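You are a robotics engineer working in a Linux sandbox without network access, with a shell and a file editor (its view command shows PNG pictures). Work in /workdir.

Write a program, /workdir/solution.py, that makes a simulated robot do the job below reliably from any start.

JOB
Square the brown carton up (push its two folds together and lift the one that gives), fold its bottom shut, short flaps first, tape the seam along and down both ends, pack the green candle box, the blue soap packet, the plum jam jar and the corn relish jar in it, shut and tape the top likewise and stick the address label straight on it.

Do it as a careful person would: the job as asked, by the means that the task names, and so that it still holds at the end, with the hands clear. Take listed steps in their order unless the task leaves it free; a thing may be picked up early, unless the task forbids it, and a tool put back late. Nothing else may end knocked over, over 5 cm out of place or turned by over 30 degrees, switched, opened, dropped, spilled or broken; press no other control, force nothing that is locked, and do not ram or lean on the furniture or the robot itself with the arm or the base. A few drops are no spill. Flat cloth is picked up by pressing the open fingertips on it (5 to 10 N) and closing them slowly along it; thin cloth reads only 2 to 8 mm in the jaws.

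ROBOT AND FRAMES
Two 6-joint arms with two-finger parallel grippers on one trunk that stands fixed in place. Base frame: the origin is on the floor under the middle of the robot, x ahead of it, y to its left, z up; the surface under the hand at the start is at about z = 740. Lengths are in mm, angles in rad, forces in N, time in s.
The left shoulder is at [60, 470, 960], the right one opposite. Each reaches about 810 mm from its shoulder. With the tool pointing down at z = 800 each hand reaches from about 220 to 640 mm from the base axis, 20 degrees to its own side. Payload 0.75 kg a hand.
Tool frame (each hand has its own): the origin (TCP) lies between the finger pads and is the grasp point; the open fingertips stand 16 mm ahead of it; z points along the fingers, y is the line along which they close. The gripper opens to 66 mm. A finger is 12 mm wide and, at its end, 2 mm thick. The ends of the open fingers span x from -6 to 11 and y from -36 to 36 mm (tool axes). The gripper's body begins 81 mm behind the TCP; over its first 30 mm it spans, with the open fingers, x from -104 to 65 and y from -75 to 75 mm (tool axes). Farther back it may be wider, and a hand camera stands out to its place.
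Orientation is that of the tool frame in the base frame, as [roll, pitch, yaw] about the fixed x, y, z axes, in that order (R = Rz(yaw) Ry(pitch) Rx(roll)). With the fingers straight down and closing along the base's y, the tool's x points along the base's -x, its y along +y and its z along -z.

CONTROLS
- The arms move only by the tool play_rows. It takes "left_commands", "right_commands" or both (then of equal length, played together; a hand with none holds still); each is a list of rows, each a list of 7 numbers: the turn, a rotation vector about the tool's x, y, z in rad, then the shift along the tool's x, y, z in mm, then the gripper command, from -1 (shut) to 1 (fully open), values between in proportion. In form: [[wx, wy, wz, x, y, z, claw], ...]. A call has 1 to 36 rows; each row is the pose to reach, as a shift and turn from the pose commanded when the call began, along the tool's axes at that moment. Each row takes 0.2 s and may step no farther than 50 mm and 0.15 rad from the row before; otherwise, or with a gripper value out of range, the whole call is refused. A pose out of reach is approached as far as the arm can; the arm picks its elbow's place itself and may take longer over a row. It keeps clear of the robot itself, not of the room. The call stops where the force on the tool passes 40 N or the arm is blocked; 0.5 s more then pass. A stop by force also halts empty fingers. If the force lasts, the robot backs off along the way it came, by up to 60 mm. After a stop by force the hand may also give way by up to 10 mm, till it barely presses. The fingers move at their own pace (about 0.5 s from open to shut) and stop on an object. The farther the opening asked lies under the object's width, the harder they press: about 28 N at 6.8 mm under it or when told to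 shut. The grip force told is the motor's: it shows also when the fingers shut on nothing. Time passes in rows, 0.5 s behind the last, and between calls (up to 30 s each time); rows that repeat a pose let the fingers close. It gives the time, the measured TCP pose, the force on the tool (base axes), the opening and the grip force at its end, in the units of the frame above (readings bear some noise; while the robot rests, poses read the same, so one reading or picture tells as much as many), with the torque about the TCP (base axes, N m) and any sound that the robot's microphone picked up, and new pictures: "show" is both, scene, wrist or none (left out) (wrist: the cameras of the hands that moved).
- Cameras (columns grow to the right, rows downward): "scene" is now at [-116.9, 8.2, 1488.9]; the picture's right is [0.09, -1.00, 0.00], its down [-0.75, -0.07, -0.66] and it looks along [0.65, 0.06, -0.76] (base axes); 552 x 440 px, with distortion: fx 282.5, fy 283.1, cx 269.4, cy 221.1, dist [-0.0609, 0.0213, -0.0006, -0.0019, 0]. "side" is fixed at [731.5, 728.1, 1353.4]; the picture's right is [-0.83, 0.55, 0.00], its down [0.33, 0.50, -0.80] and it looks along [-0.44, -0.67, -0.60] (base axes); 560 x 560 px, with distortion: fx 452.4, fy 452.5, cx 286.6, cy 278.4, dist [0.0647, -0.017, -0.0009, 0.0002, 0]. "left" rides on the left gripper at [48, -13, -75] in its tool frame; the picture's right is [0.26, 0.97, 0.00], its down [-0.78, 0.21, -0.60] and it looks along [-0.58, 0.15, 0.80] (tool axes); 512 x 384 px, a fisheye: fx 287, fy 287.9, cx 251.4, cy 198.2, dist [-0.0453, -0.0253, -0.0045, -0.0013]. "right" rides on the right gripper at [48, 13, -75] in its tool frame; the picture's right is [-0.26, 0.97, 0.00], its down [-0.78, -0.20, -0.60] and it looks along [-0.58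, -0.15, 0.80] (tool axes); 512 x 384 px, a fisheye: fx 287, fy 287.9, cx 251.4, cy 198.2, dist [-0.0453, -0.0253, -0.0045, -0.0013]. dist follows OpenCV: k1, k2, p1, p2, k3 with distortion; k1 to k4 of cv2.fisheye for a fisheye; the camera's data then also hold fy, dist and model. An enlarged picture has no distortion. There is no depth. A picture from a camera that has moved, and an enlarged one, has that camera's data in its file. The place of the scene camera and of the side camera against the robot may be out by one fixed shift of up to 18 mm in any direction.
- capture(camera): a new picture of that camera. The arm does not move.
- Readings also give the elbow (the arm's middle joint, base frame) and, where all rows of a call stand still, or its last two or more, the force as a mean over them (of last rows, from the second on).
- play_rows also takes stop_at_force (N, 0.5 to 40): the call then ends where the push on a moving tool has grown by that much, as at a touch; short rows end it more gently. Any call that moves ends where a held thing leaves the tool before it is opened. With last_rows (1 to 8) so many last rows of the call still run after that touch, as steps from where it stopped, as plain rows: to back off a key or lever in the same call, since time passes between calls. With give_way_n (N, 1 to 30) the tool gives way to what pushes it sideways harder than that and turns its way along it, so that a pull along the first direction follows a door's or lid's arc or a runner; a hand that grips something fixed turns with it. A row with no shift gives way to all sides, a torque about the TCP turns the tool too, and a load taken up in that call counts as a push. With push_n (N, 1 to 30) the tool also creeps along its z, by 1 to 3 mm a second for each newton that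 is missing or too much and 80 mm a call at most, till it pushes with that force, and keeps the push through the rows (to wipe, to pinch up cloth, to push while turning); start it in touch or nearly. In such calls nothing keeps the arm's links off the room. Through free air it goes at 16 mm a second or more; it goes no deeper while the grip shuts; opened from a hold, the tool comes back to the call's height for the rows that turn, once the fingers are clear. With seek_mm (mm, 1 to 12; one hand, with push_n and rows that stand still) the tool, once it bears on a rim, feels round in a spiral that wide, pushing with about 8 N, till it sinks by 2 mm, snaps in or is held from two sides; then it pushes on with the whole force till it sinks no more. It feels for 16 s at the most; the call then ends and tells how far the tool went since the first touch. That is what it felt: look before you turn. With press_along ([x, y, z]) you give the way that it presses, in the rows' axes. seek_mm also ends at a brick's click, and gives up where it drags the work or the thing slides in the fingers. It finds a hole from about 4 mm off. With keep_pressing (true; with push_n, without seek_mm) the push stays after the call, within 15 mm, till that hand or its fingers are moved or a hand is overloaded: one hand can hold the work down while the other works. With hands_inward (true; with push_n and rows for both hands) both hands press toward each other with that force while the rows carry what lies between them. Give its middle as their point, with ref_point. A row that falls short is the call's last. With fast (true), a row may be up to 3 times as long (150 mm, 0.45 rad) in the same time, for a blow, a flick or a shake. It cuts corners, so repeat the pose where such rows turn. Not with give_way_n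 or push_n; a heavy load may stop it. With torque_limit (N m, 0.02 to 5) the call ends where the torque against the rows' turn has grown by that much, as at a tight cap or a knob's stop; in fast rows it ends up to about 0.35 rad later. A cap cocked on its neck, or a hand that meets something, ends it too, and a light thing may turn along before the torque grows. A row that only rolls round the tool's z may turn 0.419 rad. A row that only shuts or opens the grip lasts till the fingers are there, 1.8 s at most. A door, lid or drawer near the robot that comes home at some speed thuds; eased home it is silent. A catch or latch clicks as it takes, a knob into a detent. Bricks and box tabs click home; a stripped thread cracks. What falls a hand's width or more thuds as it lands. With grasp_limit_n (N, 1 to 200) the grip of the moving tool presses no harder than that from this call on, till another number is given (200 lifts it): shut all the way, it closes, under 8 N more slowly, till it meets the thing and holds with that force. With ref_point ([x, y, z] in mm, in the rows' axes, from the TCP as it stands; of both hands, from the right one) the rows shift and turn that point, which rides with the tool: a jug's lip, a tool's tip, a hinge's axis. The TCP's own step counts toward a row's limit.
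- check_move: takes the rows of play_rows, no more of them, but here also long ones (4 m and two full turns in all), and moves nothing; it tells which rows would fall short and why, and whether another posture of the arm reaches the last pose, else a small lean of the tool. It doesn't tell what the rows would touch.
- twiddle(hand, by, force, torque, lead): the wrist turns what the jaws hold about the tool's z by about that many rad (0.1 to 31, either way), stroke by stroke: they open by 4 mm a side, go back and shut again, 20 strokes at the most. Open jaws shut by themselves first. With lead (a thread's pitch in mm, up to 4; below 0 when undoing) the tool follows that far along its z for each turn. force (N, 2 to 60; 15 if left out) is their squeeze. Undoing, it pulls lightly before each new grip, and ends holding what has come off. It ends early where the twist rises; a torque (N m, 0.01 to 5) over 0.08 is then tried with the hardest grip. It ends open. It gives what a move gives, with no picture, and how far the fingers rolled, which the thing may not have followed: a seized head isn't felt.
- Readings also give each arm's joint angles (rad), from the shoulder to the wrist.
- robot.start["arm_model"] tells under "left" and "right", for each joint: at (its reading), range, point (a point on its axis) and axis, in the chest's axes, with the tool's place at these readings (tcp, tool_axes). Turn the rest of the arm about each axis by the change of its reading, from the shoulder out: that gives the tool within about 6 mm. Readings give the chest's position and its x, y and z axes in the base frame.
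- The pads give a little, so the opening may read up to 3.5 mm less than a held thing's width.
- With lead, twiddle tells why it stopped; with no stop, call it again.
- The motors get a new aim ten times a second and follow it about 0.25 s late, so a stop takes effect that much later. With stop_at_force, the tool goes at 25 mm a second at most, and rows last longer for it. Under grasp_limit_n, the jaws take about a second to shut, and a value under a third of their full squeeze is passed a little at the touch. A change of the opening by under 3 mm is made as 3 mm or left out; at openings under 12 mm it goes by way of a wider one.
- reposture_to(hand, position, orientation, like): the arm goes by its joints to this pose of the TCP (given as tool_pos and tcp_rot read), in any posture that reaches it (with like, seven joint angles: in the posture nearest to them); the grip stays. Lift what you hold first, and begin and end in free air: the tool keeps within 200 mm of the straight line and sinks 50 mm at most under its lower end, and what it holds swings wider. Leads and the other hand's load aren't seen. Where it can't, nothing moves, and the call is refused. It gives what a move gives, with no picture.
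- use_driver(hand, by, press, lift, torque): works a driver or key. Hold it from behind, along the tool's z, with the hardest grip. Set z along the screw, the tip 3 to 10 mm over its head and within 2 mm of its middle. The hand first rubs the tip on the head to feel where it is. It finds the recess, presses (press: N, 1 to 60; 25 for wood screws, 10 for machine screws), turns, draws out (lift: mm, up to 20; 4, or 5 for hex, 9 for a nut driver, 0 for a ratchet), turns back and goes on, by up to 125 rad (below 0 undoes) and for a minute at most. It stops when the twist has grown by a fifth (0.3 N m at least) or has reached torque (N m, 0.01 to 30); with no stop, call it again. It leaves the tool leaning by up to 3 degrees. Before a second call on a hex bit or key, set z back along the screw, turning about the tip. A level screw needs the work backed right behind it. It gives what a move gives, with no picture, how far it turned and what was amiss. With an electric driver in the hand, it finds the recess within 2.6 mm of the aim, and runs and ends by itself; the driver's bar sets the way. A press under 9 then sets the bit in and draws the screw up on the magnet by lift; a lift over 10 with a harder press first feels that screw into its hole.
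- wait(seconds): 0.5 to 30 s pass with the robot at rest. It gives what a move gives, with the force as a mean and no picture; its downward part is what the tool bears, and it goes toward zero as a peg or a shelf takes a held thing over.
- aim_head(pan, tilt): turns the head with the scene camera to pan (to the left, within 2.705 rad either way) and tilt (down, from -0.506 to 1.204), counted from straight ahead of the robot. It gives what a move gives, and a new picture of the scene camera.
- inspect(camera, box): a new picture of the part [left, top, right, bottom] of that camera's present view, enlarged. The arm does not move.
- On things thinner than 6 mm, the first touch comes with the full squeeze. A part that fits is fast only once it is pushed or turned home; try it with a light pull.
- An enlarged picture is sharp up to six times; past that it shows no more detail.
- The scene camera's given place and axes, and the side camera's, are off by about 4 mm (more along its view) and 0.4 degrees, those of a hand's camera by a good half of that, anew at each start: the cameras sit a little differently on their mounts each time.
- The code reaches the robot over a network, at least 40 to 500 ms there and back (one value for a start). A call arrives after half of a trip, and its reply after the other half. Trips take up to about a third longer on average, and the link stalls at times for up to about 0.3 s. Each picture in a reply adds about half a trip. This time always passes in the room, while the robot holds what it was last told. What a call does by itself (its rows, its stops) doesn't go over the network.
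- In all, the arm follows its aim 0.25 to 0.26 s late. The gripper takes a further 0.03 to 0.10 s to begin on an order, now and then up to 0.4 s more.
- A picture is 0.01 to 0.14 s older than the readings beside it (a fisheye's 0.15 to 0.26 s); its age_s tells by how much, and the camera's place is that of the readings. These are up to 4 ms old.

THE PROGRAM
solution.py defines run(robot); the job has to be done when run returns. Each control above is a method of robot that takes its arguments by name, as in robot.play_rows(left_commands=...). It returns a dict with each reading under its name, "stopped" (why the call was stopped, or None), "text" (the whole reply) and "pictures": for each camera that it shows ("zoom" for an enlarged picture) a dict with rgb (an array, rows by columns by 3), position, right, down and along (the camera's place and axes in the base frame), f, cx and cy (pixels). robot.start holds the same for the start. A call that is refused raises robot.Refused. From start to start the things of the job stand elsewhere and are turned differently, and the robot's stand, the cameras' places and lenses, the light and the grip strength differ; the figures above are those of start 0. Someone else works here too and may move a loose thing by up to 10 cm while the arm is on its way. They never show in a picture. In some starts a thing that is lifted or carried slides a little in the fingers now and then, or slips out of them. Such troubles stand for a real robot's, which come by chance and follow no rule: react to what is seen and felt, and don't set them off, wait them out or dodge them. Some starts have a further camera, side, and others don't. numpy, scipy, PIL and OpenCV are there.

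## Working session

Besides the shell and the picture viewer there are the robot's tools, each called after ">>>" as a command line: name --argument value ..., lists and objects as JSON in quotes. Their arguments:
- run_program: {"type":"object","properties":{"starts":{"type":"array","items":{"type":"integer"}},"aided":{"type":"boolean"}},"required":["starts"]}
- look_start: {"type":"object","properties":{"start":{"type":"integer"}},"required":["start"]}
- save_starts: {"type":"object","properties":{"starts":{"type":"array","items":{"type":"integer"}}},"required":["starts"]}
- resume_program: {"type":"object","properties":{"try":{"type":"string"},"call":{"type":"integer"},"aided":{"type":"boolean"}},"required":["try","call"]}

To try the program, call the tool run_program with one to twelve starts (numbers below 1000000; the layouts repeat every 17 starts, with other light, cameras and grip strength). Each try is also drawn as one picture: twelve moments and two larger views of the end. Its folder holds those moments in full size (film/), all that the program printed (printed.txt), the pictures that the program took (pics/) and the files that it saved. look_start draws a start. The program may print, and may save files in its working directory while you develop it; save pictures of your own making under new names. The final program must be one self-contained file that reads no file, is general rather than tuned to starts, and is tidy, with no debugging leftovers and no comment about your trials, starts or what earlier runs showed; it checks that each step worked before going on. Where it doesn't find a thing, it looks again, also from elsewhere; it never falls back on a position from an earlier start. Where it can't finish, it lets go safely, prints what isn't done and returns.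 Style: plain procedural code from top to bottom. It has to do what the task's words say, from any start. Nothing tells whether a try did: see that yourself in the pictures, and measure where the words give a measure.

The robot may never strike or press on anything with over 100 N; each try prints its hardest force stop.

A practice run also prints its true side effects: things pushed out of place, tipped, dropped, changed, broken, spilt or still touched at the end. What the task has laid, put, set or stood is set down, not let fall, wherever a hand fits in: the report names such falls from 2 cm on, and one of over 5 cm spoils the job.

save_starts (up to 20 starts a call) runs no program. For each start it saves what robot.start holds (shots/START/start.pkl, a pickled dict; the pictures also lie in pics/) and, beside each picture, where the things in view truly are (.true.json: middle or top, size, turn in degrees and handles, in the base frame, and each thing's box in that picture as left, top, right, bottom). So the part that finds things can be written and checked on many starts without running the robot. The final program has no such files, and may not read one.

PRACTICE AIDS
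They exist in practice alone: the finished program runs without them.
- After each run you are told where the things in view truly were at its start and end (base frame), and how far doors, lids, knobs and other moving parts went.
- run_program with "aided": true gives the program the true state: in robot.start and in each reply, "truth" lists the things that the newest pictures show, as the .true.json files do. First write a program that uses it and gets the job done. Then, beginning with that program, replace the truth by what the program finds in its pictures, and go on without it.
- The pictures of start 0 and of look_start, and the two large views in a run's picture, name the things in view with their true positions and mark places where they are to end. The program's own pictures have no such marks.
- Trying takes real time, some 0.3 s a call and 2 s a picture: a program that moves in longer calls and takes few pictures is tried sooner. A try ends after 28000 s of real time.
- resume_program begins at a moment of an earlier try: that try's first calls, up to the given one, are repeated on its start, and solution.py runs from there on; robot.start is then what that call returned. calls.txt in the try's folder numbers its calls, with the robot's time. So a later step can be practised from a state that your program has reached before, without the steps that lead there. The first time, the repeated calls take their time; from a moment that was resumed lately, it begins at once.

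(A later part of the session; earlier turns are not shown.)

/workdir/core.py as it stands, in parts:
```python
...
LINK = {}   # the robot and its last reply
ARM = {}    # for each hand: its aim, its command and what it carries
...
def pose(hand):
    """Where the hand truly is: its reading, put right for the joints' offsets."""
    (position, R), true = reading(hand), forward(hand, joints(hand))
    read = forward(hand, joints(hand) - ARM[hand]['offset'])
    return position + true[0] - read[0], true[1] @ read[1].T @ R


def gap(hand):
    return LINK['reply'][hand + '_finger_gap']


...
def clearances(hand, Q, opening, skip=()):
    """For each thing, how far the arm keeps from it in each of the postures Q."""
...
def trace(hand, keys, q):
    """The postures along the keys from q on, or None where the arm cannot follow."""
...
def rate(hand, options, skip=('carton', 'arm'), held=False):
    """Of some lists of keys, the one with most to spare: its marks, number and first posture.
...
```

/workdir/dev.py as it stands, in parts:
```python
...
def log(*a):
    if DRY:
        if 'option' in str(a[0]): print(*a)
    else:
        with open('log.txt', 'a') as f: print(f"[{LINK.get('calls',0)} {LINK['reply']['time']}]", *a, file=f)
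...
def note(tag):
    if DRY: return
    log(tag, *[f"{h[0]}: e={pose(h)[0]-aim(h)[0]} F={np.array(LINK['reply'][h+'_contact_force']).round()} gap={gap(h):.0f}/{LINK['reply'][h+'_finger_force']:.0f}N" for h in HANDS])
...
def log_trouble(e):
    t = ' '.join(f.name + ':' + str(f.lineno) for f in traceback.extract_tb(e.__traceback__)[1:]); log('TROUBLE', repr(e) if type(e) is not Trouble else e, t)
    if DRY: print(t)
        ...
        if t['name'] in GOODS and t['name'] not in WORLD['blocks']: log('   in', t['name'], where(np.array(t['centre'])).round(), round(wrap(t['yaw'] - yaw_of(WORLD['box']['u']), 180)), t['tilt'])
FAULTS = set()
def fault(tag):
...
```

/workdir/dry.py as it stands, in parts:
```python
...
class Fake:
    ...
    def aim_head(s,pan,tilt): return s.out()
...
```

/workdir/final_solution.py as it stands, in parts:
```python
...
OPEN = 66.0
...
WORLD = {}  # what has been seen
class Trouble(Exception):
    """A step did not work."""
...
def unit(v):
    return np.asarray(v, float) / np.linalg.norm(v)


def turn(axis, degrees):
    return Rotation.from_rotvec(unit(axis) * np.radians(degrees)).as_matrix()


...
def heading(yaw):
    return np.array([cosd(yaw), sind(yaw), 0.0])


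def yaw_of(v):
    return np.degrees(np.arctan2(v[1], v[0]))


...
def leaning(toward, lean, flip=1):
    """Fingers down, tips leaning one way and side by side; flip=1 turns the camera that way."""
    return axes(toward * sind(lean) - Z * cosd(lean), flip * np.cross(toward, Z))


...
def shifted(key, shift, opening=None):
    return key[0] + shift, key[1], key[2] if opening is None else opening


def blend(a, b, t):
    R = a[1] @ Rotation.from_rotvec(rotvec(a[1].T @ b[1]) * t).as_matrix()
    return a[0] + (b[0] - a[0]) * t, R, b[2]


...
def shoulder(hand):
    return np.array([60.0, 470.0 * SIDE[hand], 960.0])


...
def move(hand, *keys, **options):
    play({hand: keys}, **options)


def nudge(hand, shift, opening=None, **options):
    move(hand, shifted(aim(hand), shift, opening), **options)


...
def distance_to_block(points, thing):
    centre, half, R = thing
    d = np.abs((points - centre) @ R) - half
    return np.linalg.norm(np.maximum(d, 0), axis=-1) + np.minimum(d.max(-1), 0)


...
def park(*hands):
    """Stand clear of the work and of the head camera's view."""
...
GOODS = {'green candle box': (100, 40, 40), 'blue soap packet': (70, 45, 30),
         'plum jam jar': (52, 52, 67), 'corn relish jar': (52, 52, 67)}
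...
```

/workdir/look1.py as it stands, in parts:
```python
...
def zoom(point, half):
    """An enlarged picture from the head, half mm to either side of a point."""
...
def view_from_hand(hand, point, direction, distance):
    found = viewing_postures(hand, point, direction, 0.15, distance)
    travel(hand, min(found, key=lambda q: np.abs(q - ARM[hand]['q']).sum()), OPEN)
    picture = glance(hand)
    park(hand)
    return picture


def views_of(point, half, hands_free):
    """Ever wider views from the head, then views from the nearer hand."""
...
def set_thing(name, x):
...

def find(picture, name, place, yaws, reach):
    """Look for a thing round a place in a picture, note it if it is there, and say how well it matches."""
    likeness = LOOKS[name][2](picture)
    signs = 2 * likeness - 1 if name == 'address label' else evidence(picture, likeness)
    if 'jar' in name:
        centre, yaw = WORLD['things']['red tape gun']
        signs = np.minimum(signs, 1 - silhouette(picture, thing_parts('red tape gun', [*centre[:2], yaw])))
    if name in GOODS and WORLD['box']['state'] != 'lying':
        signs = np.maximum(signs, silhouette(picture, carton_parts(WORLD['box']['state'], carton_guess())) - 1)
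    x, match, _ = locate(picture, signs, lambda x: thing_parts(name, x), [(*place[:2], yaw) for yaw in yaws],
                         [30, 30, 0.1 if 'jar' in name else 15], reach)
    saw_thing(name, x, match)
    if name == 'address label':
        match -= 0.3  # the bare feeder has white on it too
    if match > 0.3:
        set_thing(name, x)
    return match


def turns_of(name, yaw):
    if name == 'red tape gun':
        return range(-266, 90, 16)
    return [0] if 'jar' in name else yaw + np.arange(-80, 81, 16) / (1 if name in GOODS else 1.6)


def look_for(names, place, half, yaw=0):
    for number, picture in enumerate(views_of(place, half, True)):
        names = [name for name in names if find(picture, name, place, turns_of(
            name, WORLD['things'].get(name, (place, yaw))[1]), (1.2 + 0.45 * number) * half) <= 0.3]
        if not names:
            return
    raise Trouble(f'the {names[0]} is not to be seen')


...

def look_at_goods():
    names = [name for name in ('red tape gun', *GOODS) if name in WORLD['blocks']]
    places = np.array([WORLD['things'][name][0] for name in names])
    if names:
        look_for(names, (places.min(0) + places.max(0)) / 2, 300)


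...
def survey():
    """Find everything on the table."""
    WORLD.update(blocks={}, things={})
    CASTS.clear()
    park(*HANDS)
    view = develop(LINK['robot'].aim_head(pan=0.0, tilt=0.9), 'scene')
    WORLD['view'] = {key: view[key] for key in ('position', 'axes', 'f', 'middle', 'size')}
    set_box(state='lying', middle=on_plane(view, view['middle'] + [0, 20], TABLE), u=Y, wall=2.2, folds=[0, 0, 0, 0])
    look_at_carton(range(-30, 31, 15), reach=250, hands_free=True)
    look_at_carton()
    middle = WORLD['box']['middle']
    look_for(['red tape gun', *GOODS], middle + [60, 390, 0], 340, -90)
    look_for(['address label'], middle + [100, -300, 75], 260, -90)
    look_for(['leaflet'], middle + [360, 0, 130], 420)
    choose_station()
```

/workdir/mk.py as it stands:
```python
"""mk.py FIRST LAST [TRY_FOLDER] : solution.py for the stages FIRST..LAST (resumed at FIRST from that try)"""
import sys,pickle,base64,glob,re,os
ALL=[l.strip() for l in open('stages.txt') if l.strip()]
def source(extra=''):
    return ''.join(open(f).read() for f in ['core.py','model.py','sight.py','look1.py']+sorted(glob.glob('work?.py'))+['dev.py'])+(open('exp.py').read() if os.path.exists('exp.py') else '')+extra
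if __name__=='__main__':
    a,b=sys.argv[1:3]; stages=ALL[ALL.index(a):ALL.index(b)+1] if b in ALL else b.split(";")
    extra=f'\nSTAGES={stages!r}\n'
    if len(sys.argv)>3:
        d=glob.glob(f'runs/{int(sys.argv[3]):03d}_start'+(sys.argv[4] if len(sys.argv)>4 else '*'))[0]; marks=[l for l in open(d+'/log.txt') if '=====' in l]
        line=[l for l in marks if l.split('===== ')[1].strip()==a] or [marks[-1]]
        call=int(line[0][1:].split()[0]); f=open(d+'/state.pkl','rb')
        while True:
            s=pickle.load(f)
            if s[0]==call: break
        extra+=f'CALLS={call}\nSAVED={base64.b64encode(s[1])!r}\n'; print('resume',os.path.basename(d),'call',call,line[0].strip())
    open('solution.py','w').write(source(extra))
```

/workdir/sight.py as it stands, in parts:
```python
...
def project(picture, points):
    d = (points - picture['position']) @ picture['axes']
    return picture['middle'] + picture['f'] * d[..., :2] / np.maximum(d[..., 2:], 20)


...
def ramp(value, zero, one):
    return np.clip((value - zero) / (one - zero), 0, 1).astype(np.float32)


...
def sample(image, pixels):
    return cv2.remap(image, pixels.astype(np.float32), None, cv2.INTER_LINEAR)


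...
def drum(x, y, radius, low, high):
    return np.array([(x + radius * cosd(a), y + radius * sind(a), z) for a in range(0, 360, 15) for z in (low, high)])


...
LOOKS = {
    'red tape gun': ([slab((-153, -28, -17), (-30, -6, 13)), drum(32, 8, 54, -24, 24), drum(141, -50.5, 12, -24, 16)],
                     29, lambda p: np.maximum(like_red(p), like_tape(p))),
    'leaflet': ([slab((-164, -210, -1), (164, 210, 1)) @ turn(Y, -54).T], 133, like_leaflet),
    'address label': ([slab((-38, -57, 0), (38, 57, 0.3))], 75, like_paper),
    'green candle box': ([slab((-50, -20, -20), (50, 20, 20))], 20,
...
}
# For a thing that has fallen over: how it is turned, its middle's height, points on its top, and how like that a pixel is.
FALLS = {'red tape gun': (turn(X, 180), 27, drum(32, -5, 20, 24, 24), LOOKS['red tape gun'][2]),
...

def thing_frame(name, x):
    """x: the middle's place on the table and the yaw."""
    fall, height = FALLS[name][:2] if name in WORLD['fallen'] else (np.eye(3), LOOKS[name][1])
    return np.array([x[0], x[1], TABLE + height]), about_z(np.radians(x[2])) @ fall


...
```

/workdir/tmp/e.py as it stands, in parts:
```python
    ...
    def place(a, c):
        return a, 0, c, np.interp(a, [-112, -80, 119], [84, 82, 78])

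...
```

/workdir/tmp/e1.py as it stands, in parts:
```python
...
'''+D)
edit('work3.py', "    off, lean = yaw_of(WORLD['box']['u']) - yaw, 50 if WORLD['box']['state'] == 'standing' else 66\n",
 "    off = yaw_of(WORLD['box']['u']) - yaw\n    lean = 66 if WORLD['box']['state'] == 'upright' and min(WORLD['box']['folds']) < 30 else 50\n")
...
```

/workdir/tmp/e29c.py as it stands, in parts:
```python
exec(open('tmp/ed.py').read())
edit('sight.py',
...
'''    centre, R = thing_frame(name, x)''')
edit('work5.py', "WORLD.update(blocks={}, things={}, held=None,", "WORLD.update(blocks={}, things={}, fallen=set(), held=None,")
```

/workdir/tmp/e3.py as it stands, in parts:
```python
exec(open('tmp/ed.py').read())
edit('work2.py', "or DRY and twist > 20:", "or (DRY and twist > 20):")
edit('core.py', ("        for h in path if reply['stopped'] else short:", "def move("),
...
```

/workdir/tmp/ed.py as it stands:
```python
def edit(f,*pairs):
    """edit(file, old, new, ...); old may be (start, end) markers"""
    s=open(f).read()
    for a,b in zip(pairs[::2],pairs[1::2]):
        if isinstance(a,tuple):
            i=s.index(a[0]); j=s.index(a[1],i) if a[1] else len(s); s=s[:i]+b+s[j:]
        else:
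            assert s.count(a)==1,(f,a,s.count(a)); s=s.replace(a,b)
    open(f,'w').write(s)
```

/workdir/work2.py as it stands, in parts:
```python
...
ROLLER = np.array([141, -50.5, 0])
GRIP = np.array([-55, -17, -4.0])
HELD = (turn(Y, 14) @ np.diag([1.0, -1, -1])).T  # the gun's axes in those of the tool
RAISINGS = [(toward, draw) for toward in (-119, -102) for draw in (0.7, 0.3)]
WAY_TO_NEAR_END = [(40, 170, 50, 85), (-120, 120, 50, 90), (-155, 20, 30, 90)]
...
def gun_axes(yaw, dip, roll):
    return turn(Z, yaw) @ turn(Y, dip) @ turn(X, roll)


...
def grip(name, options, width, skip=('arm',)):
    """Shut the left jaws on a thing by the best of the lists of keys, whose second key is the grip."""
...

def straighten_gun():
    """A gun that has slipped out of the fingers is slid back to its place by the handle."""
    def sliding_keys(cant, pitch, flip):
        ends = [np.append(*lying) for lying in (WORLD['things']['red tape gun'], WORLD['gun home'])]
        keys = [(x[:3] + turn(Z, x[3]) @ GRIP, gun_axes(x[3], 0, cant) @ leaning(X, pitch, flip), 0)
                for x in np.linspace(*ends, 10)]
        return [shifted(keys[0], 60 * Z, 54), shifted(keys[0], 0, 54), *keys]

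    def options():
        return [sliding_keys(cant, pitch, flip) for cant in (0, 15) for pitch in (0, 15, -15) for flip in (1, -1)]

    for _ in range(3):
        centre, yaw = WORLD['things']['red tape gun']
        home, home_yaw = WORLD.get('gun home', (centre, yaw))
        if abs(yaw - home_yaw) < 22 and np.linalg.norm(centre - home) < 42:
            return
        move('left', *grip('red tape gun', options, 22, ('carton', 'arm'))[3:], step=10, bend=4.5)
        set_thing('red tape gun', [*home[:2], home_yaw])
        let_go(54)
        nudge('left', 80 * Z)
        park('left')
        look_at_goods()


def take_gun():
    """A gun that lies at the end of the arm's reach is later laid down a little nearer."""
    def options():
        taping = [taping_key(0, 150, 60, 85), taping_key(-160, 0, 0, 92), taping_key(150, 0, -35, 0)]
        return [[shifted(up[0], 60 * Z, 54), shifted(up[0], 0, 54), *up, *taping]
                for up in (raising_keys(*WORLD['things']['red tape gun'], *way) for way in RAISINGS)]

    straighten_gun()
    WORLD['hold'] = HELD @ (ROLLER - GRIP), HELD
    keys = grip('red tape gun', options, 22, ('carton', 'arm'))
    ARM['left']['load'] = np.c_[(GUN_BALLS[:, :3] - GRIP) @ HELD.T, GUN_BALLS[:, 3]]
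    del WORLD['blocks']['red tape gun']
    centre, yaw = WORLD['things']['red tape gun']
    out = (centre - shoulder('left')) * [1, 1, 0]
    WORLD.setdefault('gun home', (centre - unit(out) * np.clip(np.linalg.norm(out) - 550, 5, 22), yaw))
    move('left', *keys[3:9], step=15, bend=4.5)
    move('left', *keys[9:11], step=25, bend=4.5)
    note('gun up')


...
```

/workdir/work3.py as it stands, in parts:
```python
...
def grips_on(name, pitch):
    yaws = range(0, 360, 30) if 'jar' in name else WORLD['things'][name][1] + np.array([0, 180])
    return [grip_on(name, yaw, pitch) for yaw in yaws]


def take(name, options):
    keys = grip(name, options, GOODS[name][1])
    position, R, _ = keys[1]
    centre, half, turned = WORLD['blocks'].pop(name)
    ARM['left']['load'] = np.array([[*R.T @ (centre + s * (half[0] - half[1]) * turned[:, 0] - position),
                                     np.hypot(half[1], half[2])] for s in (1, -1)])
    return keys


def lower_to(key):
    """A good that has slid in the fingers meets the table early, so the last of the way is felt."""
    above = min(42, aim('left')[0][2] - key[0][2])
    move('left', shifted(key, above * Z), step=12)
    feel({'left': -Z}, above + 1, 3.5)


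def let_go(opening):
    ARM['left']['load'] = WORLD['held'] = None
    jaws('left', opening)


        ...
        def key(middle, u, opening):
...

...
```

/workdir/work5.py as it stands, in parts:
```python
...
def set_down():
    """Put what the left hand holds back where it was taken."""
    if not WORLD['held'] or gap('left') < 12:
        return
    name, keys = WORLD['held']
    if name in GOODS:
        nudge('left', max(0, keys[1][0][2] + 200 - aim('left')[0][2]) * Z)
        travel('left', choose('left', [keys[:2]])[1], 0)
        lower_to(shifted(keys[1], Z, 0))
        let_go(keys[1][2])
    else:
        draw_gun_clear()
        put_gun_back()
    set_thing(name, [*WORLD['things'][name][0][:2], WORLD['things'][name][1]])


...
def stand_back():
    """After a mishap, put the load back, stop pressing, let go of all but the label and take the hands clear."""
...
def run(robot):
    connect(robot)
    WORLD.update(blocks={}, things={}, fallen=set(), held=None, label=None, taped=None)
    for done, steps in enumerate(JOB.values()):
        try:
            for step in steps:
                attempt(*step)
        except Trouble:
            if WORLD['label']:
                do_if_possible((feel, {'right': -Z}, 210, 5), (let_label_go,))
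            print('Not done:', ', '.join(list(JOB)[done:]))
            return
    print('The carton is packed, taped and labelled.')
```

```bash
cd /workdir; export OMP_NUM_THREADS=1; cat > tmp/e29d.py <<'EOF'
exec(open('tmp/ed.py').read())
edit('work3.py',
'''def take(name, options):
    keys = grip(name, options, GOODS[name][1])''',
'''def righting_keys(name, pitch, swing, flip):
    """The hand takes a lying jar from the side of its lid, and leans over to the other side with it."""
    centre, yaw = WORLD['things'][name]
    keys = [(centre + up * Z, leaning(heading(yaw + share * swing), 90 * share - pitch, flip), 0)
            for share, up in ((0, 0), (0, 25), (0.25, 35), (0.5, 40), (0.75, 40), (1, 35), (1, 7))]
    return [shifted(keys[0], -65 * keys[0][1][:, 2], OPEN), shifted(keys[0], 0, OPEN), *keys[1:],
            shifted(keys[-1], -65 * keys[-1][1][:, 2], OPEN)]


def stand_jar_up(name):
    keys = grip(name, lambda: [righting_keys(name, pitch, swing, flip) for pitch in (45, 30, 60)
                               for swing in (0, 60, -60, 120, -120, 180, -180) for flip in (1, -1)], GOODS[name][1])
    move('left', *keys[2:-2], step=12)
    lower_to(keys[-2])
    let_go(OPEN)
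    move('left', keys[-1], step=12)
    park('left')
    look_how_it_lies(name)


def take(name, options):
    if name in WORLD['fallen']:
        stand_jar_up(name)
    if name in WORLD['fallen']:
        raise Trouble(f'the {name} does not stand')
    keys = grip(name, options, GOODS[name][1])''')
edit('work2.py',
'''def straighten_gun():
    """A gun that has slipped out of the fingers is slid back to its place by the handle."""''',
'''def hanging_keys(centre, yaw, roll, flip):
    """Pinched at the end of its handle, where it swivels in the jaws, the gun is drawn up till it hangs."""
    end, ahead = centre + gun_axes(yaw, 0, roll) @ HANDLE_END, heading(yaw)
    return [(end + along * ahead + up * Z, leaning(ahead, lean, flip), 0)
            for along, up, lean in ((0, 0, 20), (10, 70, 25), (35, 135, 25), (75, 190, 25), (125, 230, 22),
                                    (175, 255, 12), (175, 285, 0))]


def turn_gun_over():
    """A gun that has fallen on its other side is hung up in the hand and laid down the other way."""
    def keys(flip, spin, nearer):
        (centre, yaw), (home, home_yaw) = WORLD['things']['red tape gun'], WORLD['gun home']
        up = hanging_keys(centre, yaw, 180, flip)
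        down = hanging_keys(home - nearer * unit((home - shoulder('left')) * [1, 1, 0]), home_yaw, 0, -flip)[::-1]
        spin += (home_yaw - yaw) % 360 - 180
        over = [(blend(up[-1], down[0], t)[0], turn(Z, t * spin) @ up[-1][1], 0) for t in (0.25, 0.5, 0.75)]
        return [shifted(up[0], 60 * Z, 54), shifted(up[0], 0, 54), *up[1:], *over, *down]

    def options():
        return [keys(flip, spin, nearer) for nearer in (0, 40, 80, 120, 160) for spin in (0, 360, -360) for flip in (1, -1)]

    way = grip('red tape gun', options, 22, ('carton', 'arm'))
    move('left', *way[2:8], step=14, bend=4.5); see_gun()
    move('left', *way[8:12], step=14, bend=4.5); see_gun()
    move('left', *way[12:14], step=10, bend=4.5); see_gun()
    move('left', *way[14:], step=10, bend=4.5); see_gun()
    let_go(54)
    nudge('left', 80 * Z)
    park('left')
    look_how_it_lies('red tape gun')


def straighten_gun():
    """A gun that has slipped out of the fingers is slid back to its place by the handle."""''',
'''GRIP = np.array([-55, -17, -4.0])
''','''GRIP = np.array([-55, -17, -4.0])
HANDLE_END = np.array([-125, -17, -2.0])
''')
EOF
python3 tmp/e29d.py; sed -n 1,54p dev.py | cut -c1-200; sed -n 78,94p dev.py | cut -c1-200
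```

```text
# ================= development harness (never in the final program) =================
import pickle, base64, traceback
np.set_printoptions(precision=1, suppress=True, linewidth=200)
DRY = globals().get('DRY', False)
def wrap(degrees, period=360):
    return (degrees + period / 2) % period - period / 2


def log(*a):
    if DRY:
        if 'option' in str(a[0]): print(*a)
    else:
        with open('log.txt', 'a') as f: print(f"[{LINK.get('calls',0)} {LINK['reply']['time']}]", *a, file=f)
def save_state():
    if DRY: return
    with open('state.pkl', 'ab') as f: pickle.dump((LINK['calls'], pickle.dumps((ARM, {**WORLD, 'casts': CASTS}, ERRORS))), f)
class Counting:
    def __init__(s, robot): s._r = robot
    def __getattr__(s, n):
        f = getattr(s._r, n)
        if n in ('start', 'Refused'): return f
        def call(**kw):
            r = f(**kw); LINK['calls'] += 1
            if r.get('pictures'): LINK['last_truth'] = r.get('truth', [])
            x = [l[:170] for l in r['text'].split('\n') if l.startswith(('stopped', 'heard')) or any(w in l for w in ('leant', 'out of reach', 'short', 'block', 'hot', 'overload'))]
            if x: log('!!', x)
            if n == 'play_rows' and not DRY:
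                with open('forces.pkl', 'ab') as g: pickle.dump((LINK['calls'], {h: (ARM[h]['command'], r[h + '_joint angles'], r[h + '_tool_pos'], r[h + '_tcp_rot'], r[h + '_contact_force'], r[h + '_
            if r.get('pictures') and not DRY:
                with open('truth.pkl', 'ab') as g: pickle.dump((LINK['calls'], LINK.get('stage'), r.get('truth', []), {h: (joints(h), gap(h), reading(h)) for h in HANDS}, {**WORLD.get('box', {}), 'err
            return r
        return call
def note(tag):
    if DRY: return
    log(tag, *[f"{h[0]}: e={pose(h)[0]-aim(h)[0]} F={np.array(LINK['reply'][h+'_contact_force']).round()} gap={gap(h):.0f}/{LINK['reply'][h+'_finger_force']:.0f}N" for h in HANDS])
_choose = choose
def choose(hand, options, skip=('carton', 'arm'), held=False):
    i, q = _choose(hand, options, skip, held); keys = options[i]; Q = trace(hand, keys, q)
    c = clearances(hand, Q, max(k[2] for k in keys), skip); c = {n: round(v.min()) for n, v in c.items() if v.min() < (5 if DRY else 15) and (n != 'table' or (LINK['stage'] == 'turn_over' and v.min() 
    m = min(map(joint_margin, Q)); b = np.abs(Q[:, 4]).min()
    e = Q[:,2].min()-CRANK
    if DRY and not globals().get('VERBOSE'):
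        w = {**{n.split()[-2 if ' ' in n else 0]: v for n, v in c.items() if v < 0}, **({'m': round(m, 2)} if m < 0.08 else {}), **({'q4': round(b, 2)} if b < 0.12 else {}), **({'el': round(e, 2)} if 
        LINK.setdefault('warn', {})[LINK['stage'] + ':' + hand[0] + (str(len(WORLD['blocks'])) + '+' * (ARM[hand]['load'] is not None) if 'pack' in LINK['stage'] else '')] = ','.join(f'{k}={v}' for k,
    else: log(f"   {LINK.get('stage')} {hand} option {i}/{len(options)} margin {m:.2f} q4 {b:.2f} elbow {e:.2f}", c)
    return i, q
def true_carton():
    T = {t['name']: t for t in LINK.get('last_truth', [])}
    if 'brown carton' not in T: return None
    t = T['brown carton']; state = WORLD['box']['state']
    s = ' '.join(''.join(w[0] for w in n.split()[2:]) + f"={v['now']:.0f}" for n, v in sorted(T.items()) if n.startswith('brown carton') and 'flap' in n and abs(v['now']) > 1.5 and (state != 'upright'
    ws = [abs(k - T['brown carton ' + w + ' wall']['now']) for w, k in (('left', 0), ('right', 0), ('back', 180)) if 'brown carton ' + w + ' wall' in T]
    if t: log(f'   true {t[0][:2].round()} yaw {yaw_of(t[1]):.0f} wall {t[2]:.0f}', t[3])
def run(robot):
    LINK['calls'] = globals().get('CALLS', 0); connect(Counting(robot)); WORLD.update(blocks={}, things={}, held=None, label=None, taped=None, doubts=[])
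    if not DRY and 'side' in robot.start.get('pictures', {}): WORLD['side'] = {k: v for k, v in develop(robot.start, 'side').items() if k in ('position', 'f', 'middle', 'axes')}
    if 'SAVED' in globals():
        a, w, e = pickle.loads(base64.b64decode(SAVED)); ARM.update(a); WORLD.update(w); ERRORS.update(e); CASTS.update(w.get('casts', {}))
    for stage in STAGES:
        LINK['stage'] = stage
        if not DRY: log('=====', stage); save_state()
        try: eval(stage) if '(' in stage else attempt(*eval(stage.rstrip('2') + ','))
        except Trouble as e:
            print('TROUBLE in', stage, e, [f.name+':'+str(f.lineno) for f in traceback.extract_tb(e.__traceback__)[2:]]); log('TROUBLE', e); return finish()
    if not DRY: log('===== end'); save_state(); print('done', LINK['reply']['time']); finish()
def log_trouble(e):
    t = ' '.join(f.name + ':' + str(f.lineno) for f in traceback.extract_tb(e.__traceback__)[1:]); log('TROUBLE', repr(e) if type(e) is not Trouble else e, t)
    if DRY: print(t)
def _staged(name):
```

```bash
cd /workdir; export OMP_NUM_THREADS=1; cat > tmp/e29e.py <<'EOF'
exec(open('tmp/ed.py').read())
edit('dev.py', "WORLD.update(blocks={}, things={}, held=None,", "WORLD.update(blocks={}, things={}, fallen=set(), held=None,",
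"FAULTS = set()", '''def see_gun(name='red tape gun'):
    note('gun'); zoom(pose('left')[0] * [1, 1, 0] + 850 * Z, 280); t = {t['name']: t for t in LINK['last_truth']}.get(name)
    if t: log('   true', name, {k: t.get(k) for k in ('centre', 'yaw', 'tilt', 'foot_top_z', 'handles')}, 'tcp', pose('left')[0])
FAULTS = set()''')
edit('work5.py', '''    if not WORLD['held'] or gap('left') < 12:
        return''', '''    if ARM['left']['load'] is None or gap('left') < 12:
        return''')
EOF
python3 tmp/e29e.py; grep -n "\['load'\]" core.py work?.py | cut -c1-140; cat > tmp/reach29.py <<'EOF'
import sys,glob,json,time,numpy as np
sys.path.insert(0,'/workdir'); import mk, dry
M={'DRY':True}; exec(compile(mk.source('\nSTAGES=[]\n'),'sol','exec'),M); R=dry.Fake(0); R.M=M; M['run'](R); globals().update({k:v for k,v in M.items() if k[0]!='_'})
LINK['stage']='x'; park('left','right')
class Stop(Exception): pass
def fake(name,options,width,skip=('arm',)):
    t=time.time(); O=options(); m,i,q=rate('left',O,(*skip,name)); s='none'
    if q is not None:
        Q=trace('left',O[i],q); c=clearances('left',Q,54,(*skip,name)); s=f"{i}:{m:.0f}(t{c['table'].min():.0f},s{min(99,c['stand'].min()):.0f},b{np.abs(Q[:,4]).min():.1f})"
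    print(s,end='  '); raise Stop
M['grip']=fake
if sys.argv[1]=='jar':
  n='plum jam jar'; WORLD['fallen'].add(n)
  for p in ((240,350),(250,240),(346,512),(380,300),(480,330),(360,140)):
    t=time.time()
    for yaw in range(-180,180,45):
        set_thing(n,[*p,yaw])
        try: stand_jar_up(n)
        except Stop: pass
    print(p,round((time.time()-t)/8,1))
else:
  n='red tape gun'; WORLD['fallen'].add(n)
  for h,hy in (((451,422),-97),((550,406),-82),((654,310),-82),((585,490),-95)):
    WORLD['gun home']=np.array([*h,769.]),hy; t=time.time()
    for d,yaw in (((-60,-100),83),((-30,-200),100),((-20,0),-90),((-100,-100),20),((-50,-100),150),((-50,-50),-150)):
        set_thing(n,[h[0]+d[0],h[1]+d[1],yaw])
        try: turn_gun_over()
        except Stop: pass
    print(h,round((time.time()-t)/6,1))
EOF
python3 tmp/reach29.py jar > tmp/rj.txt 2>&1 & python3 tmp/reach29.py gun; wait; cat tmp/rj.txt
```

```text
core.py:283:            if 'held thing' not in reply['stopped'] or any(ARM[h]['load'] is not None for h in path):
core.py:408:    if ARM[hand]['load'] is not None:
core.py:409:        balls = np.vstack([balls, ARM[hand]['load']])
work2.py:142:    ARM['left']['load'] = np.c_[(GUN_BALLS[:, :3] - GRIP) @ HELD.T, GUN_BALLS[:, 3]]
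work3.py:166:    ARM['left']['load'] = np.array([[*R.T @ (centre + s * (half[0] - half[1]) * turned[:, 0] - position),
work3.py:179:    ARM['left']['load'] = WORLD['held'] = None
work5.py:19:    if ARM['left']['load'] is None or gap('left') < 12:
work5.py:36:        name, WORLD['held'], ARM['left']['load'] = WORLD['held'][0], None, None
0:35(t9,s84,b1.0)  0:29(t9,s99,b1.0)  1:34(t11,s99,b0.9)  0:-22(t9,s-41,b0.4)  0:34(t9,s99,b1.0)  0:35(t9,s99,b1.0)  (451, 422) 0.3
0:34(t9,s99,b0.9)  none  0:35(t9,s99,b0.9)  1:34(t11,s48,b0.5)  none  none  (550, 406) 0.2
none  none  none  none  none  none  (654, 310) 0.1
6:34(t9,s99,b1.1)  none  7:33(t11,s99,b1.2)  7:33(t11,s83,b0.3)  none  none  (585, 490) 0.2
31:-67(t-35,s-82,b0.5)  14:-38(t-28,s-35,b0.5)  5:-16(t2,s-31,b0.6)  9:1(t2,s-8,b0.6)  9:1(t2,s-8,b0.4)  6:2(t7,s-7,b0.5)  1:-16(t2,s-31,b0.5)  none  (240, 350) 0.2
14:-38(t-28,s-41,b0.5)  0:-26(t7,s-45,b0.7)  5:-2(t2,s-21,b0.6)  23:16(t9,s4,b0.5)  13:17(t2,s4,b0.6)  6:16(t7,s3,b0.5)  1:-5(t2,s-21,b0.4)  7:-68(t2,s-75,b0.3)  (250, 240) 0.2
9:-48(t2,s-60,b0.3)  17:22(t9,s8,b0.4)  1:34(t2,s75,b0.6)  5:34(t2,s81,b0.6)  5:35(t2,s33,b0.5)  3:35(t2,s81,b0.6)  1:35(t2,s75,b0.6)  0:28(t7,s17,b0.5)  (346, 512) 0.2
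2:27(t7,s35,b0.4)  1:34(t2,s26,b0.7)  1:34(t2,s99,b0.6)  3:34(t2,s40,b0.3)  3:34(t2,s64,b0.7)  1:35(t2,s51,b0.7)  1:34(t2,s99,b0.6)  9:33(t2,s26,b0.4)  (380, 300) 0.2
7:33(t2,s70,b0.4)  1:34(t2,s99,b0.8)  1:34(t2,s99,b0.8)  19:33(t9,s99,b0.7)  17:33(t9,s99,b0.7)  1:34(t2,s99,b0.8)  1:35(t2,s99,b0.8)  5:34(t2,s99,b0.4)  (480, 330) 0.1
2:34(t7,s15,b0.7)  0:34(t7,s30,b0.9)  15:33(t9,s89,b0.5)  19:31(t9,s89,b0.5)  23:32(t9,s86,b0.4)  1:34(t2,s33,b0.9)  5:34(t2,s29,b0.6)  none  (360, 140) 0.1
```

```bash
cd /workdir; export OMP_NUM_THREADS=1; cat > tmp/e29f.py <<'EOF'
exec(open('tmp/ed.py').read())
def between(f,a,b):
    s=open(f).read(); return s[s.index(a):s.index(b)]
edit('dev.py', "fallen=set(),", "fallen={}, lost=None,")
edit('work5.py', "fallen=set(),", "fallen={}, lost=None,",
'''        name, WORLD['held'], ARM['left']['load'] = WORLD['held'][0], None, None
''','''        name, ARM['left']['load'] = WORLD['held'][0], None
        WORLD.update(held=None, lost=name)
''')
edit('sight.py', "if name in WORLD['fallen'] else", "if WORLD['fallen'].get(name) else",
between('sight.py','# For a thing that has fallen over','\n\ndef thing_frame'),
'''# For a thing that can fall over: its turn and its middle's height then, points on its top, and how like that a pixel is.
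FALLS = {'red tape gun': (turn(X, 180), 27, drum(32, -8, 18, 24, 24), LOOKS['red tape gun'][2]),
         'plum jam jar': (turn(Y, 90), 25, drum(0, 0, 17, 29, 29), lambda p: ramp(p['red'], 0.7, 0.9) * (p['light'] > 0.4)),
         'corn relish jar': (turn(Y, 90), 25, drum(0, 0, 17, 29, 29), lambda p: ramp(abs(p['yellow'] - 0.55), 0.22, 0.16))}
''')
edit('look1.py',
'''        signs = np.minimum(signs, 1 - silhouette''','''        signs = np.minimum(signs, 1 - silhouette''',
"[30, 30, 0.1 if 'jar' in name else 15], reach)", "[30, 30, 0.1 if is_round(name) else 15], reach)",
'''def find(picture, name, place, yaws, reach):''','''def is_round(name):
    return 'jar' in name and not WORLD['fallen'].get(name)


def find(picture, name, place, yaws, reach):''',
'''    return [0] if 'jar' in name else yaw''','''    return [0] if is_round(name) else yaw''',
'''            return
    raise Trouble(f'the {names[0]} is not to be seen')''','''            return
    WORLD['lost'] = names[0] if names[0] in WORLD['things'] else None
    raise Trouble(f'the {names[0]} is not to be seen')''',
'''def look_at_goods():
''','''def look_how_it_lies(name):
    """Find a thing that may have fallen over; from above, the hand's camera tells where its top is."""
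    def found(picture, fallen, reach):
        WORLD['fallen'][name] = fallen
        return find(picture, name, WORLD['things'][name][0], turns_of(name, 0), reach) > 0.3

    def top_seen(picture, yaw):
        centre, R = thing_frame(name, [*WORLD['things'][name][0][:2], yaw])
        return sample(FALLS[name][3](picture), project(picture, centre + FALLS[name][2] @ R.T)[None]).mean()

    for view in views_of(WORLD['things'][name][0], 300, True):
        if found(view, False, 400) or found(view, True, 400):
            centre = WORLD['things'][name][0]
            above = view_from_hand('left', centre, (centre - shoulder('left')) * [1, 1, 0] / 2500 - Z, 260)
            if found(above, False, 90) and top_seen(above, WORLD['things'][name][1]) > 0.6:
                log('   top', top_seen(above, WORLD['things'][name][1]))
                return
            log('   top', top_seen(above, WORLD['things'][name][1]))
            if found(above, True, 90):
                centre, yaw = WORLD['things'][name]
                log('   ends', top_seen(above, yaw), top_seen(above, yaw + 180))
                if name in GOODS and top_seen(above, yaw + 180) > top_seen(above, yaw):
                    set_thing(name, [*centre[:2], yaw + 180])
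                return
    raise Trouble(f'the {name} is not to be seen')


def look_at_goods():
    if WORLD['lost'] in FALLS:
        look_how_it_lies(WORLD['lost'])
    WORLD['lost'] = None
''',
"    WORLD.update(blocks={}, things={})\n", "    WORLD.update(blocks={}, things={}, lost=None)\n")
edit('work3.py', between('work3.py','def righting_keys','    keys = grip(name, options, GOODS[name][1])'),
'''def righting_options(centre, yaw):
    """The hand takes a lying jar from the side of its lid, and leans over to the other side with it."""
    def keys(pitch, swing, flip):
        way = [(centre + up * Z, leaning(heading(yaw + share * swing), 90 * share - pitch, flip), 0)
               for share, up in ((0, 2), (0, 25), (0.25, 35), (0.5, 40), (0.75, 40), (1, 35), (1, 7))]
        ends = [shifted(key, -65 * key[1][:, 2], OPEN) for key in (way[0], way[-1])]
        return [ends[0], shifted(way[0], 0, OPEN), *way[1:], ends[1]]

    return [keys(pitch, swing, flip) for pitch in (45, 32) for swing in (0, 60, -60, 120, -120) for flip in (1, -1)]


def roomy_place(name):
    """The nearest place and yaw from which a lying jar can be stood up."""
    centre, yaw = WORLD['things'][name]
    for shift in sorted(((x, y, 0) for x in range(-40, 201, 40) for y in range(-120, 121, 40)), key=np.linalg.norm):
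        if min(distance_to_block(centre + shift, other) for key, other in WORLD['blocks'].items() if key != name) > 50:
            for swing in (0, 60, -60, 120, -120):
                if rate('left', righting_options(centre + shift, yaw + swing), ('arm', name))[0] > 28:
                    return np.array(shift), swing
    raise Trouble(f'there is no room to stand the {name} up')


def stand_jar_up(name):
    """Where the hand has no room to lean, the jar is only laid elsewhere at first."""
    def carrying_options():
        ends = [(k, (k[0] + shift, turn(Z, swing) @ k[1], 0)) for pitch in (0, 15, -15) for k in grips_on(name, pitch)]
        return [[shifted(a, 70 * Z), a, shifted(a, 85 * Z, 0), shifted(b, 85 * Z), b, shifted(b, 70 * Z, OPEN)]
                for a, b in ends]

    shift, swing = roomy_place(name)
    log('   option: room', shift, swing)
    keys = grip(name, carrying_options if shift.any() or swing else lambda: righting_options(*WORLD['things'][name]),
                GOODS[name][1])
    move('left', *keys[2:-2], step=12); see_gun(name)
    lower_to(keys[-2]); see_gun(name)
    let_go(OPEN)
    WORLD['lost'] = name
    move('left', keys[-1], step=12)
    park('left')
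    look_at_goods()


def take(name, options):
    for _ in range(4):
        if not WORLD['fallen'].get(name):
            break
        stand_jar_up(name)
    else:
        raise Trouble(f'the {name} does not stay upright')
''',
"range(0, 360, 30) if 'jar' in name else", "range(0, 360, 30) if is_round(name) else")
edit('work2.py', between('work2.py','def hanging_keys','def take_gun'),
'''def leave_gun(place, yaw):
    set_thing('red tape gun', [*place[:2], yaw])
    let_go(54)
    nudge('left', 80 * Z)
    park('left')
    look_at_goods()


def slide_gun(place, yaw):
    def keys(cant, pitch, flip):
        ends = [(*centre[:2], turned) for centre, turned in (WORLD['things']['red tape gun'], (place, yaw))]
        way = [(centre + G @ GRIP, gun_axes(yaw_of(G @ X), 0, cant) @ leaning(X, pitch, flip), 0)
               for centre, G in (thing_frame('red tape gun', x) for x in np.linspace(*ends, 10))]
        return [shifted(way[0], 60 * Z, 54), shifted(way[0], 0, 54), *way]

    def options():
        return [keys(cant, pitch, flip) for cant in (0, 15, -15) for pitch in (0, 15, -15) for flip in (1, -1)]

    move('left', *grip('red tape gun', options, 22, ('carton', 'arm'))[3:], step=10, bend=4.5)
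    leave_gun(place, yaw)


def hanging_keys(centre, G, flip):
    """Pinched at the end of its handle, where it swivels in the jaws, the gun is drawn up till it hangs."""
    return [(centre + G @ (HANDLE_END + along * X) + up * Z, leaning(G @ X, lean, flip), 0)
            for along, up, lean in ((0, 0, 15), (10, 70, 25), (35, 135, 25), (75, 190, 25), (125, 230, 22),
                                    (175, 255, 12), (175, 305, 0))]


def turn_gun_over(place, yaw):
    """A gun that lies on its other side is hung up in the hand and laid down the other way."""
    def keys(flip, spin):
        centre, _, G = WORLD['blocks']['red tape gun']
        up, down = hanging_keys(centre, G, flip), hanging_keys(place, turn(Z, yaw), -flip)[::-1]
        spin += (yaw - yaw_of(G @ X) - spin) % 360 - 180
        over = [(blend(up[-1], down[0], t)[0], turn(Z, t * spin) @ up[-1][1], 0) for t in (0.25, 0.5, 0.75)]
        return [shifted(up[0], 60 * Z, 54), shifted(up[0], 0, 54), *up[1:], *over, *down]

    way = grip('red tape gun', lambda: [keys(flip, spin) for spin in (90, -90) for flip in (1, -1)], 22)
    move('left', *way[2:8], step=12, bend=4.5); see_gun()
    move('left', *way[8:12], step=12, bend=4.5); see_gun()
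    move('left', *way[12:14], step=12, bend=4.5); see_gun()
    move('left', *way[14:], step=12, bend=4.5); see_gun()
    WORLD['lost'] = 'red tape gun'
    leave_gun(place, yaw)


def straighten_gun():
    """A gun that has slipped out of the fingers is slid back to its place, and turned over within easy reach."""
    for _ in range(5):
        centre, yaw = WORLD['things']['red tape gun']
        home, home_yaw = WORLD.get('gun home', (centre, yaw))
        if WORLD['fallen'].get('red tape gun'):
            near = np.array([min(home[0], 480), max(home[1], 440), home[2]])
            slide_gun(near, home_yaw + 180 * round((yaw - home_yaw) / 180))
            turn_gun_over(near, home_yaw)
        elif abs(yaw - home_yaw) > 22 or np.linalg.norm(centre - home) > 42:
            slide_gun(home, home_yaw)
        else:
            return


''')
EOF
python3 tmp/e29f.py; cat > exp.py <<'EOF'
def finish(): LINK['robot'].aim_head(pan=2.0, tilt=0)
_find = find
def find(picture, name, *a):
    if WORLD['lost'] == name or WORLD['fallen'].get(name):
        if LINK.get('kept') is not picture:
            LINK['kept'] = picture
            with open('fall.pkl', 'ab') as f: pickle.dump((LINK['calls'], name, picture, {k: v for k, v in WORLD.items() if k != 'side'}, LINK['last_truth']), f)
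        t = {t['name']: t for t in LINK['last_truth']}.get(name)
        log('   as fallen' if WORLD['fallen'].get(name) else '   as usual', t and {k: t.get(k) for k in ('centre', 'yaw', 'tilt')})
    return _find(picture, name, *a)
def tip_jar(name, yaws):
    def options():
        out = []
        for yaw in yaws:
            for k in righting_options(WORLD['things'][name][0] - 8 * Z, yaw):
                out.append([k[-1], shifted(k[-2], 0, OPEN), *k[-3:1:-1], shifted(k[1], 0, 0), k[0]])
        return out
    keys = grip(name, options, 50); move('left', *keys[2:-2], step=12); lower_to(keys[-2]); let_go(OPEN)
    WORLD['lost'] = name; move('left', keys[-1], step=12); park('left')
def mend(name):
    look_at_goods(); keys = take(name, lambda: [[shifted(k, 70 * Z), k] for k in grips_on(name, 0)])
    set_thing(name, [*WORLD['things'][name][0][:2], 0]); let_go(OPEN); nudge('left', 80 * Z); park('left')
def flip_gun(more):
    home, yaw = WORLD['gun home'] = WORLD['things']['red tape gun']; near = np.array([min(home[0], 480), max(home[1], 440), home[2]])
    slide_gun(near, yaw); turn_gun_over(near, yaw + more)
def safely(f, *a):
    try: f(*a)
    except Exception as e: log_trouble(e); stand_back()
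def test_jars():
    for name, yaws in (('plum jam jar', (60, 130, -20, -100)), ('corn relish jar', (-120, -50, 20, 100))):
        log('== tip', name); safely(tip_jar, name, yaws); log('== mend', name); safely(mend, name)
def test_gun():
    log('== flip'); safely(flip_gun, 170 if WORLD['things']['red tape gun'][1] < -88 else 15); log('== mend'); safely(check_gun)
EOF
python3 mk.py survey "survey;calibrate;test_jars();test_gun()"; python3 - <<'EOF'
import re
s=open('tmp/reach29.py').read()
s=s[:s.index("if sys.argv[1]=='jar'")]+'''
set_thing('red tape gun',[600,400,-90]); n='plum jam jar'; WORLD['fallen'][n]=True
for p in ((240,350),(346,512)):
    t=time.time()
    for yaw in range(-180,180,90):
        set_thing(n,[*p,yaw])
        try: stand_jar_up(n)
        except Stop: pass
    print(p,round((time.time()-t)/4,1))
del WORLD['blocks'][n]; n='red tape gun'; WORLD['fallen'][n]=True
for h,hy in (((451,440),-97),((480,440),-76),((480,490),-100),((480,440),-60)):
    for yaw in (hy-3,hy+3,hy+177,hy-177):
        set_thing(n,[*h,yaw])
        try: turn_gun_over(np.array([*h,769.]),hy)
        except Stop: pass
    print(h)
'''
open('tmp/reach29.py','w').write(s)
EOF
python3 tmp/reach29.py; head -3 stages.txt
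```

```text
   option: room [40  0  0] 120
2:20(t13,s4,b0.2)     option: room [40  0  0] 60
1:3(t14,s-10,b0.4)     option: room [40  0  0] 0
4:31(t13,s16,b0.7)     option: room [40  0  0] -60
0:4(t14,s-10,b0.4)  (240, 350) 1.5
   option: room [0 0 0] 60
0:35(t14,s81,b0.5)     option: room [0 0 0] 0
1:34(t4,s75,b0.6)     option: room [0 0 0] 0
17:33(t11,s74,b0.5)     option: room [0 0 0] 0
1:35(t4,s75,b0.6)  (346, 512) 0.2
2:35(t9,s99,b0.9)  2:35(t9,s99,b0.9)  0:35(t9,s99,b0.8)  0:35(t9,s99,b0.9)  (451, 440)
2:35(t9,s99,b0.7)  2:34(t9,s99,b0.7)  0:35(t9,s99,b0.7)  0:35(t9,s99,b0.7)  (480, 440)
2:35(t9,s99,b1.1)  2:35(t9,s99,b1.1)  0:35(t9,s99,b0.8)  0:35(t9,s99,b0.8)  (480, 490)
1:34(t11,s99,b0.6)  1:34(t11,s99,b0.6)  0:35(t9,s99,b0.6)  0:35(t9,s99,b0.6)  (480, 440)
survey
calibrate
open_carton
```

```bash
cd /workdir; export OMP_NUM_THREADS=1; cat > tmp/e29g.py <<'EOF'
exec(open('tmp/ed.py').read())
edit('work3.py', "for x in range(-40, 201, 40) for y in range(-120, 121, 40))", "for x in range(-70, 211, 70) for y in range(-120, 121, 60))",
"('arm', name))[0] > 28:", "('arm', name))[0] > (31 if any(shift) else 25):")
EOF
python3 tmp/e29g.py; python3 mk.py survey "survey;calibrate;test_jars();test_gun()"
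```

```text
(no output)
```

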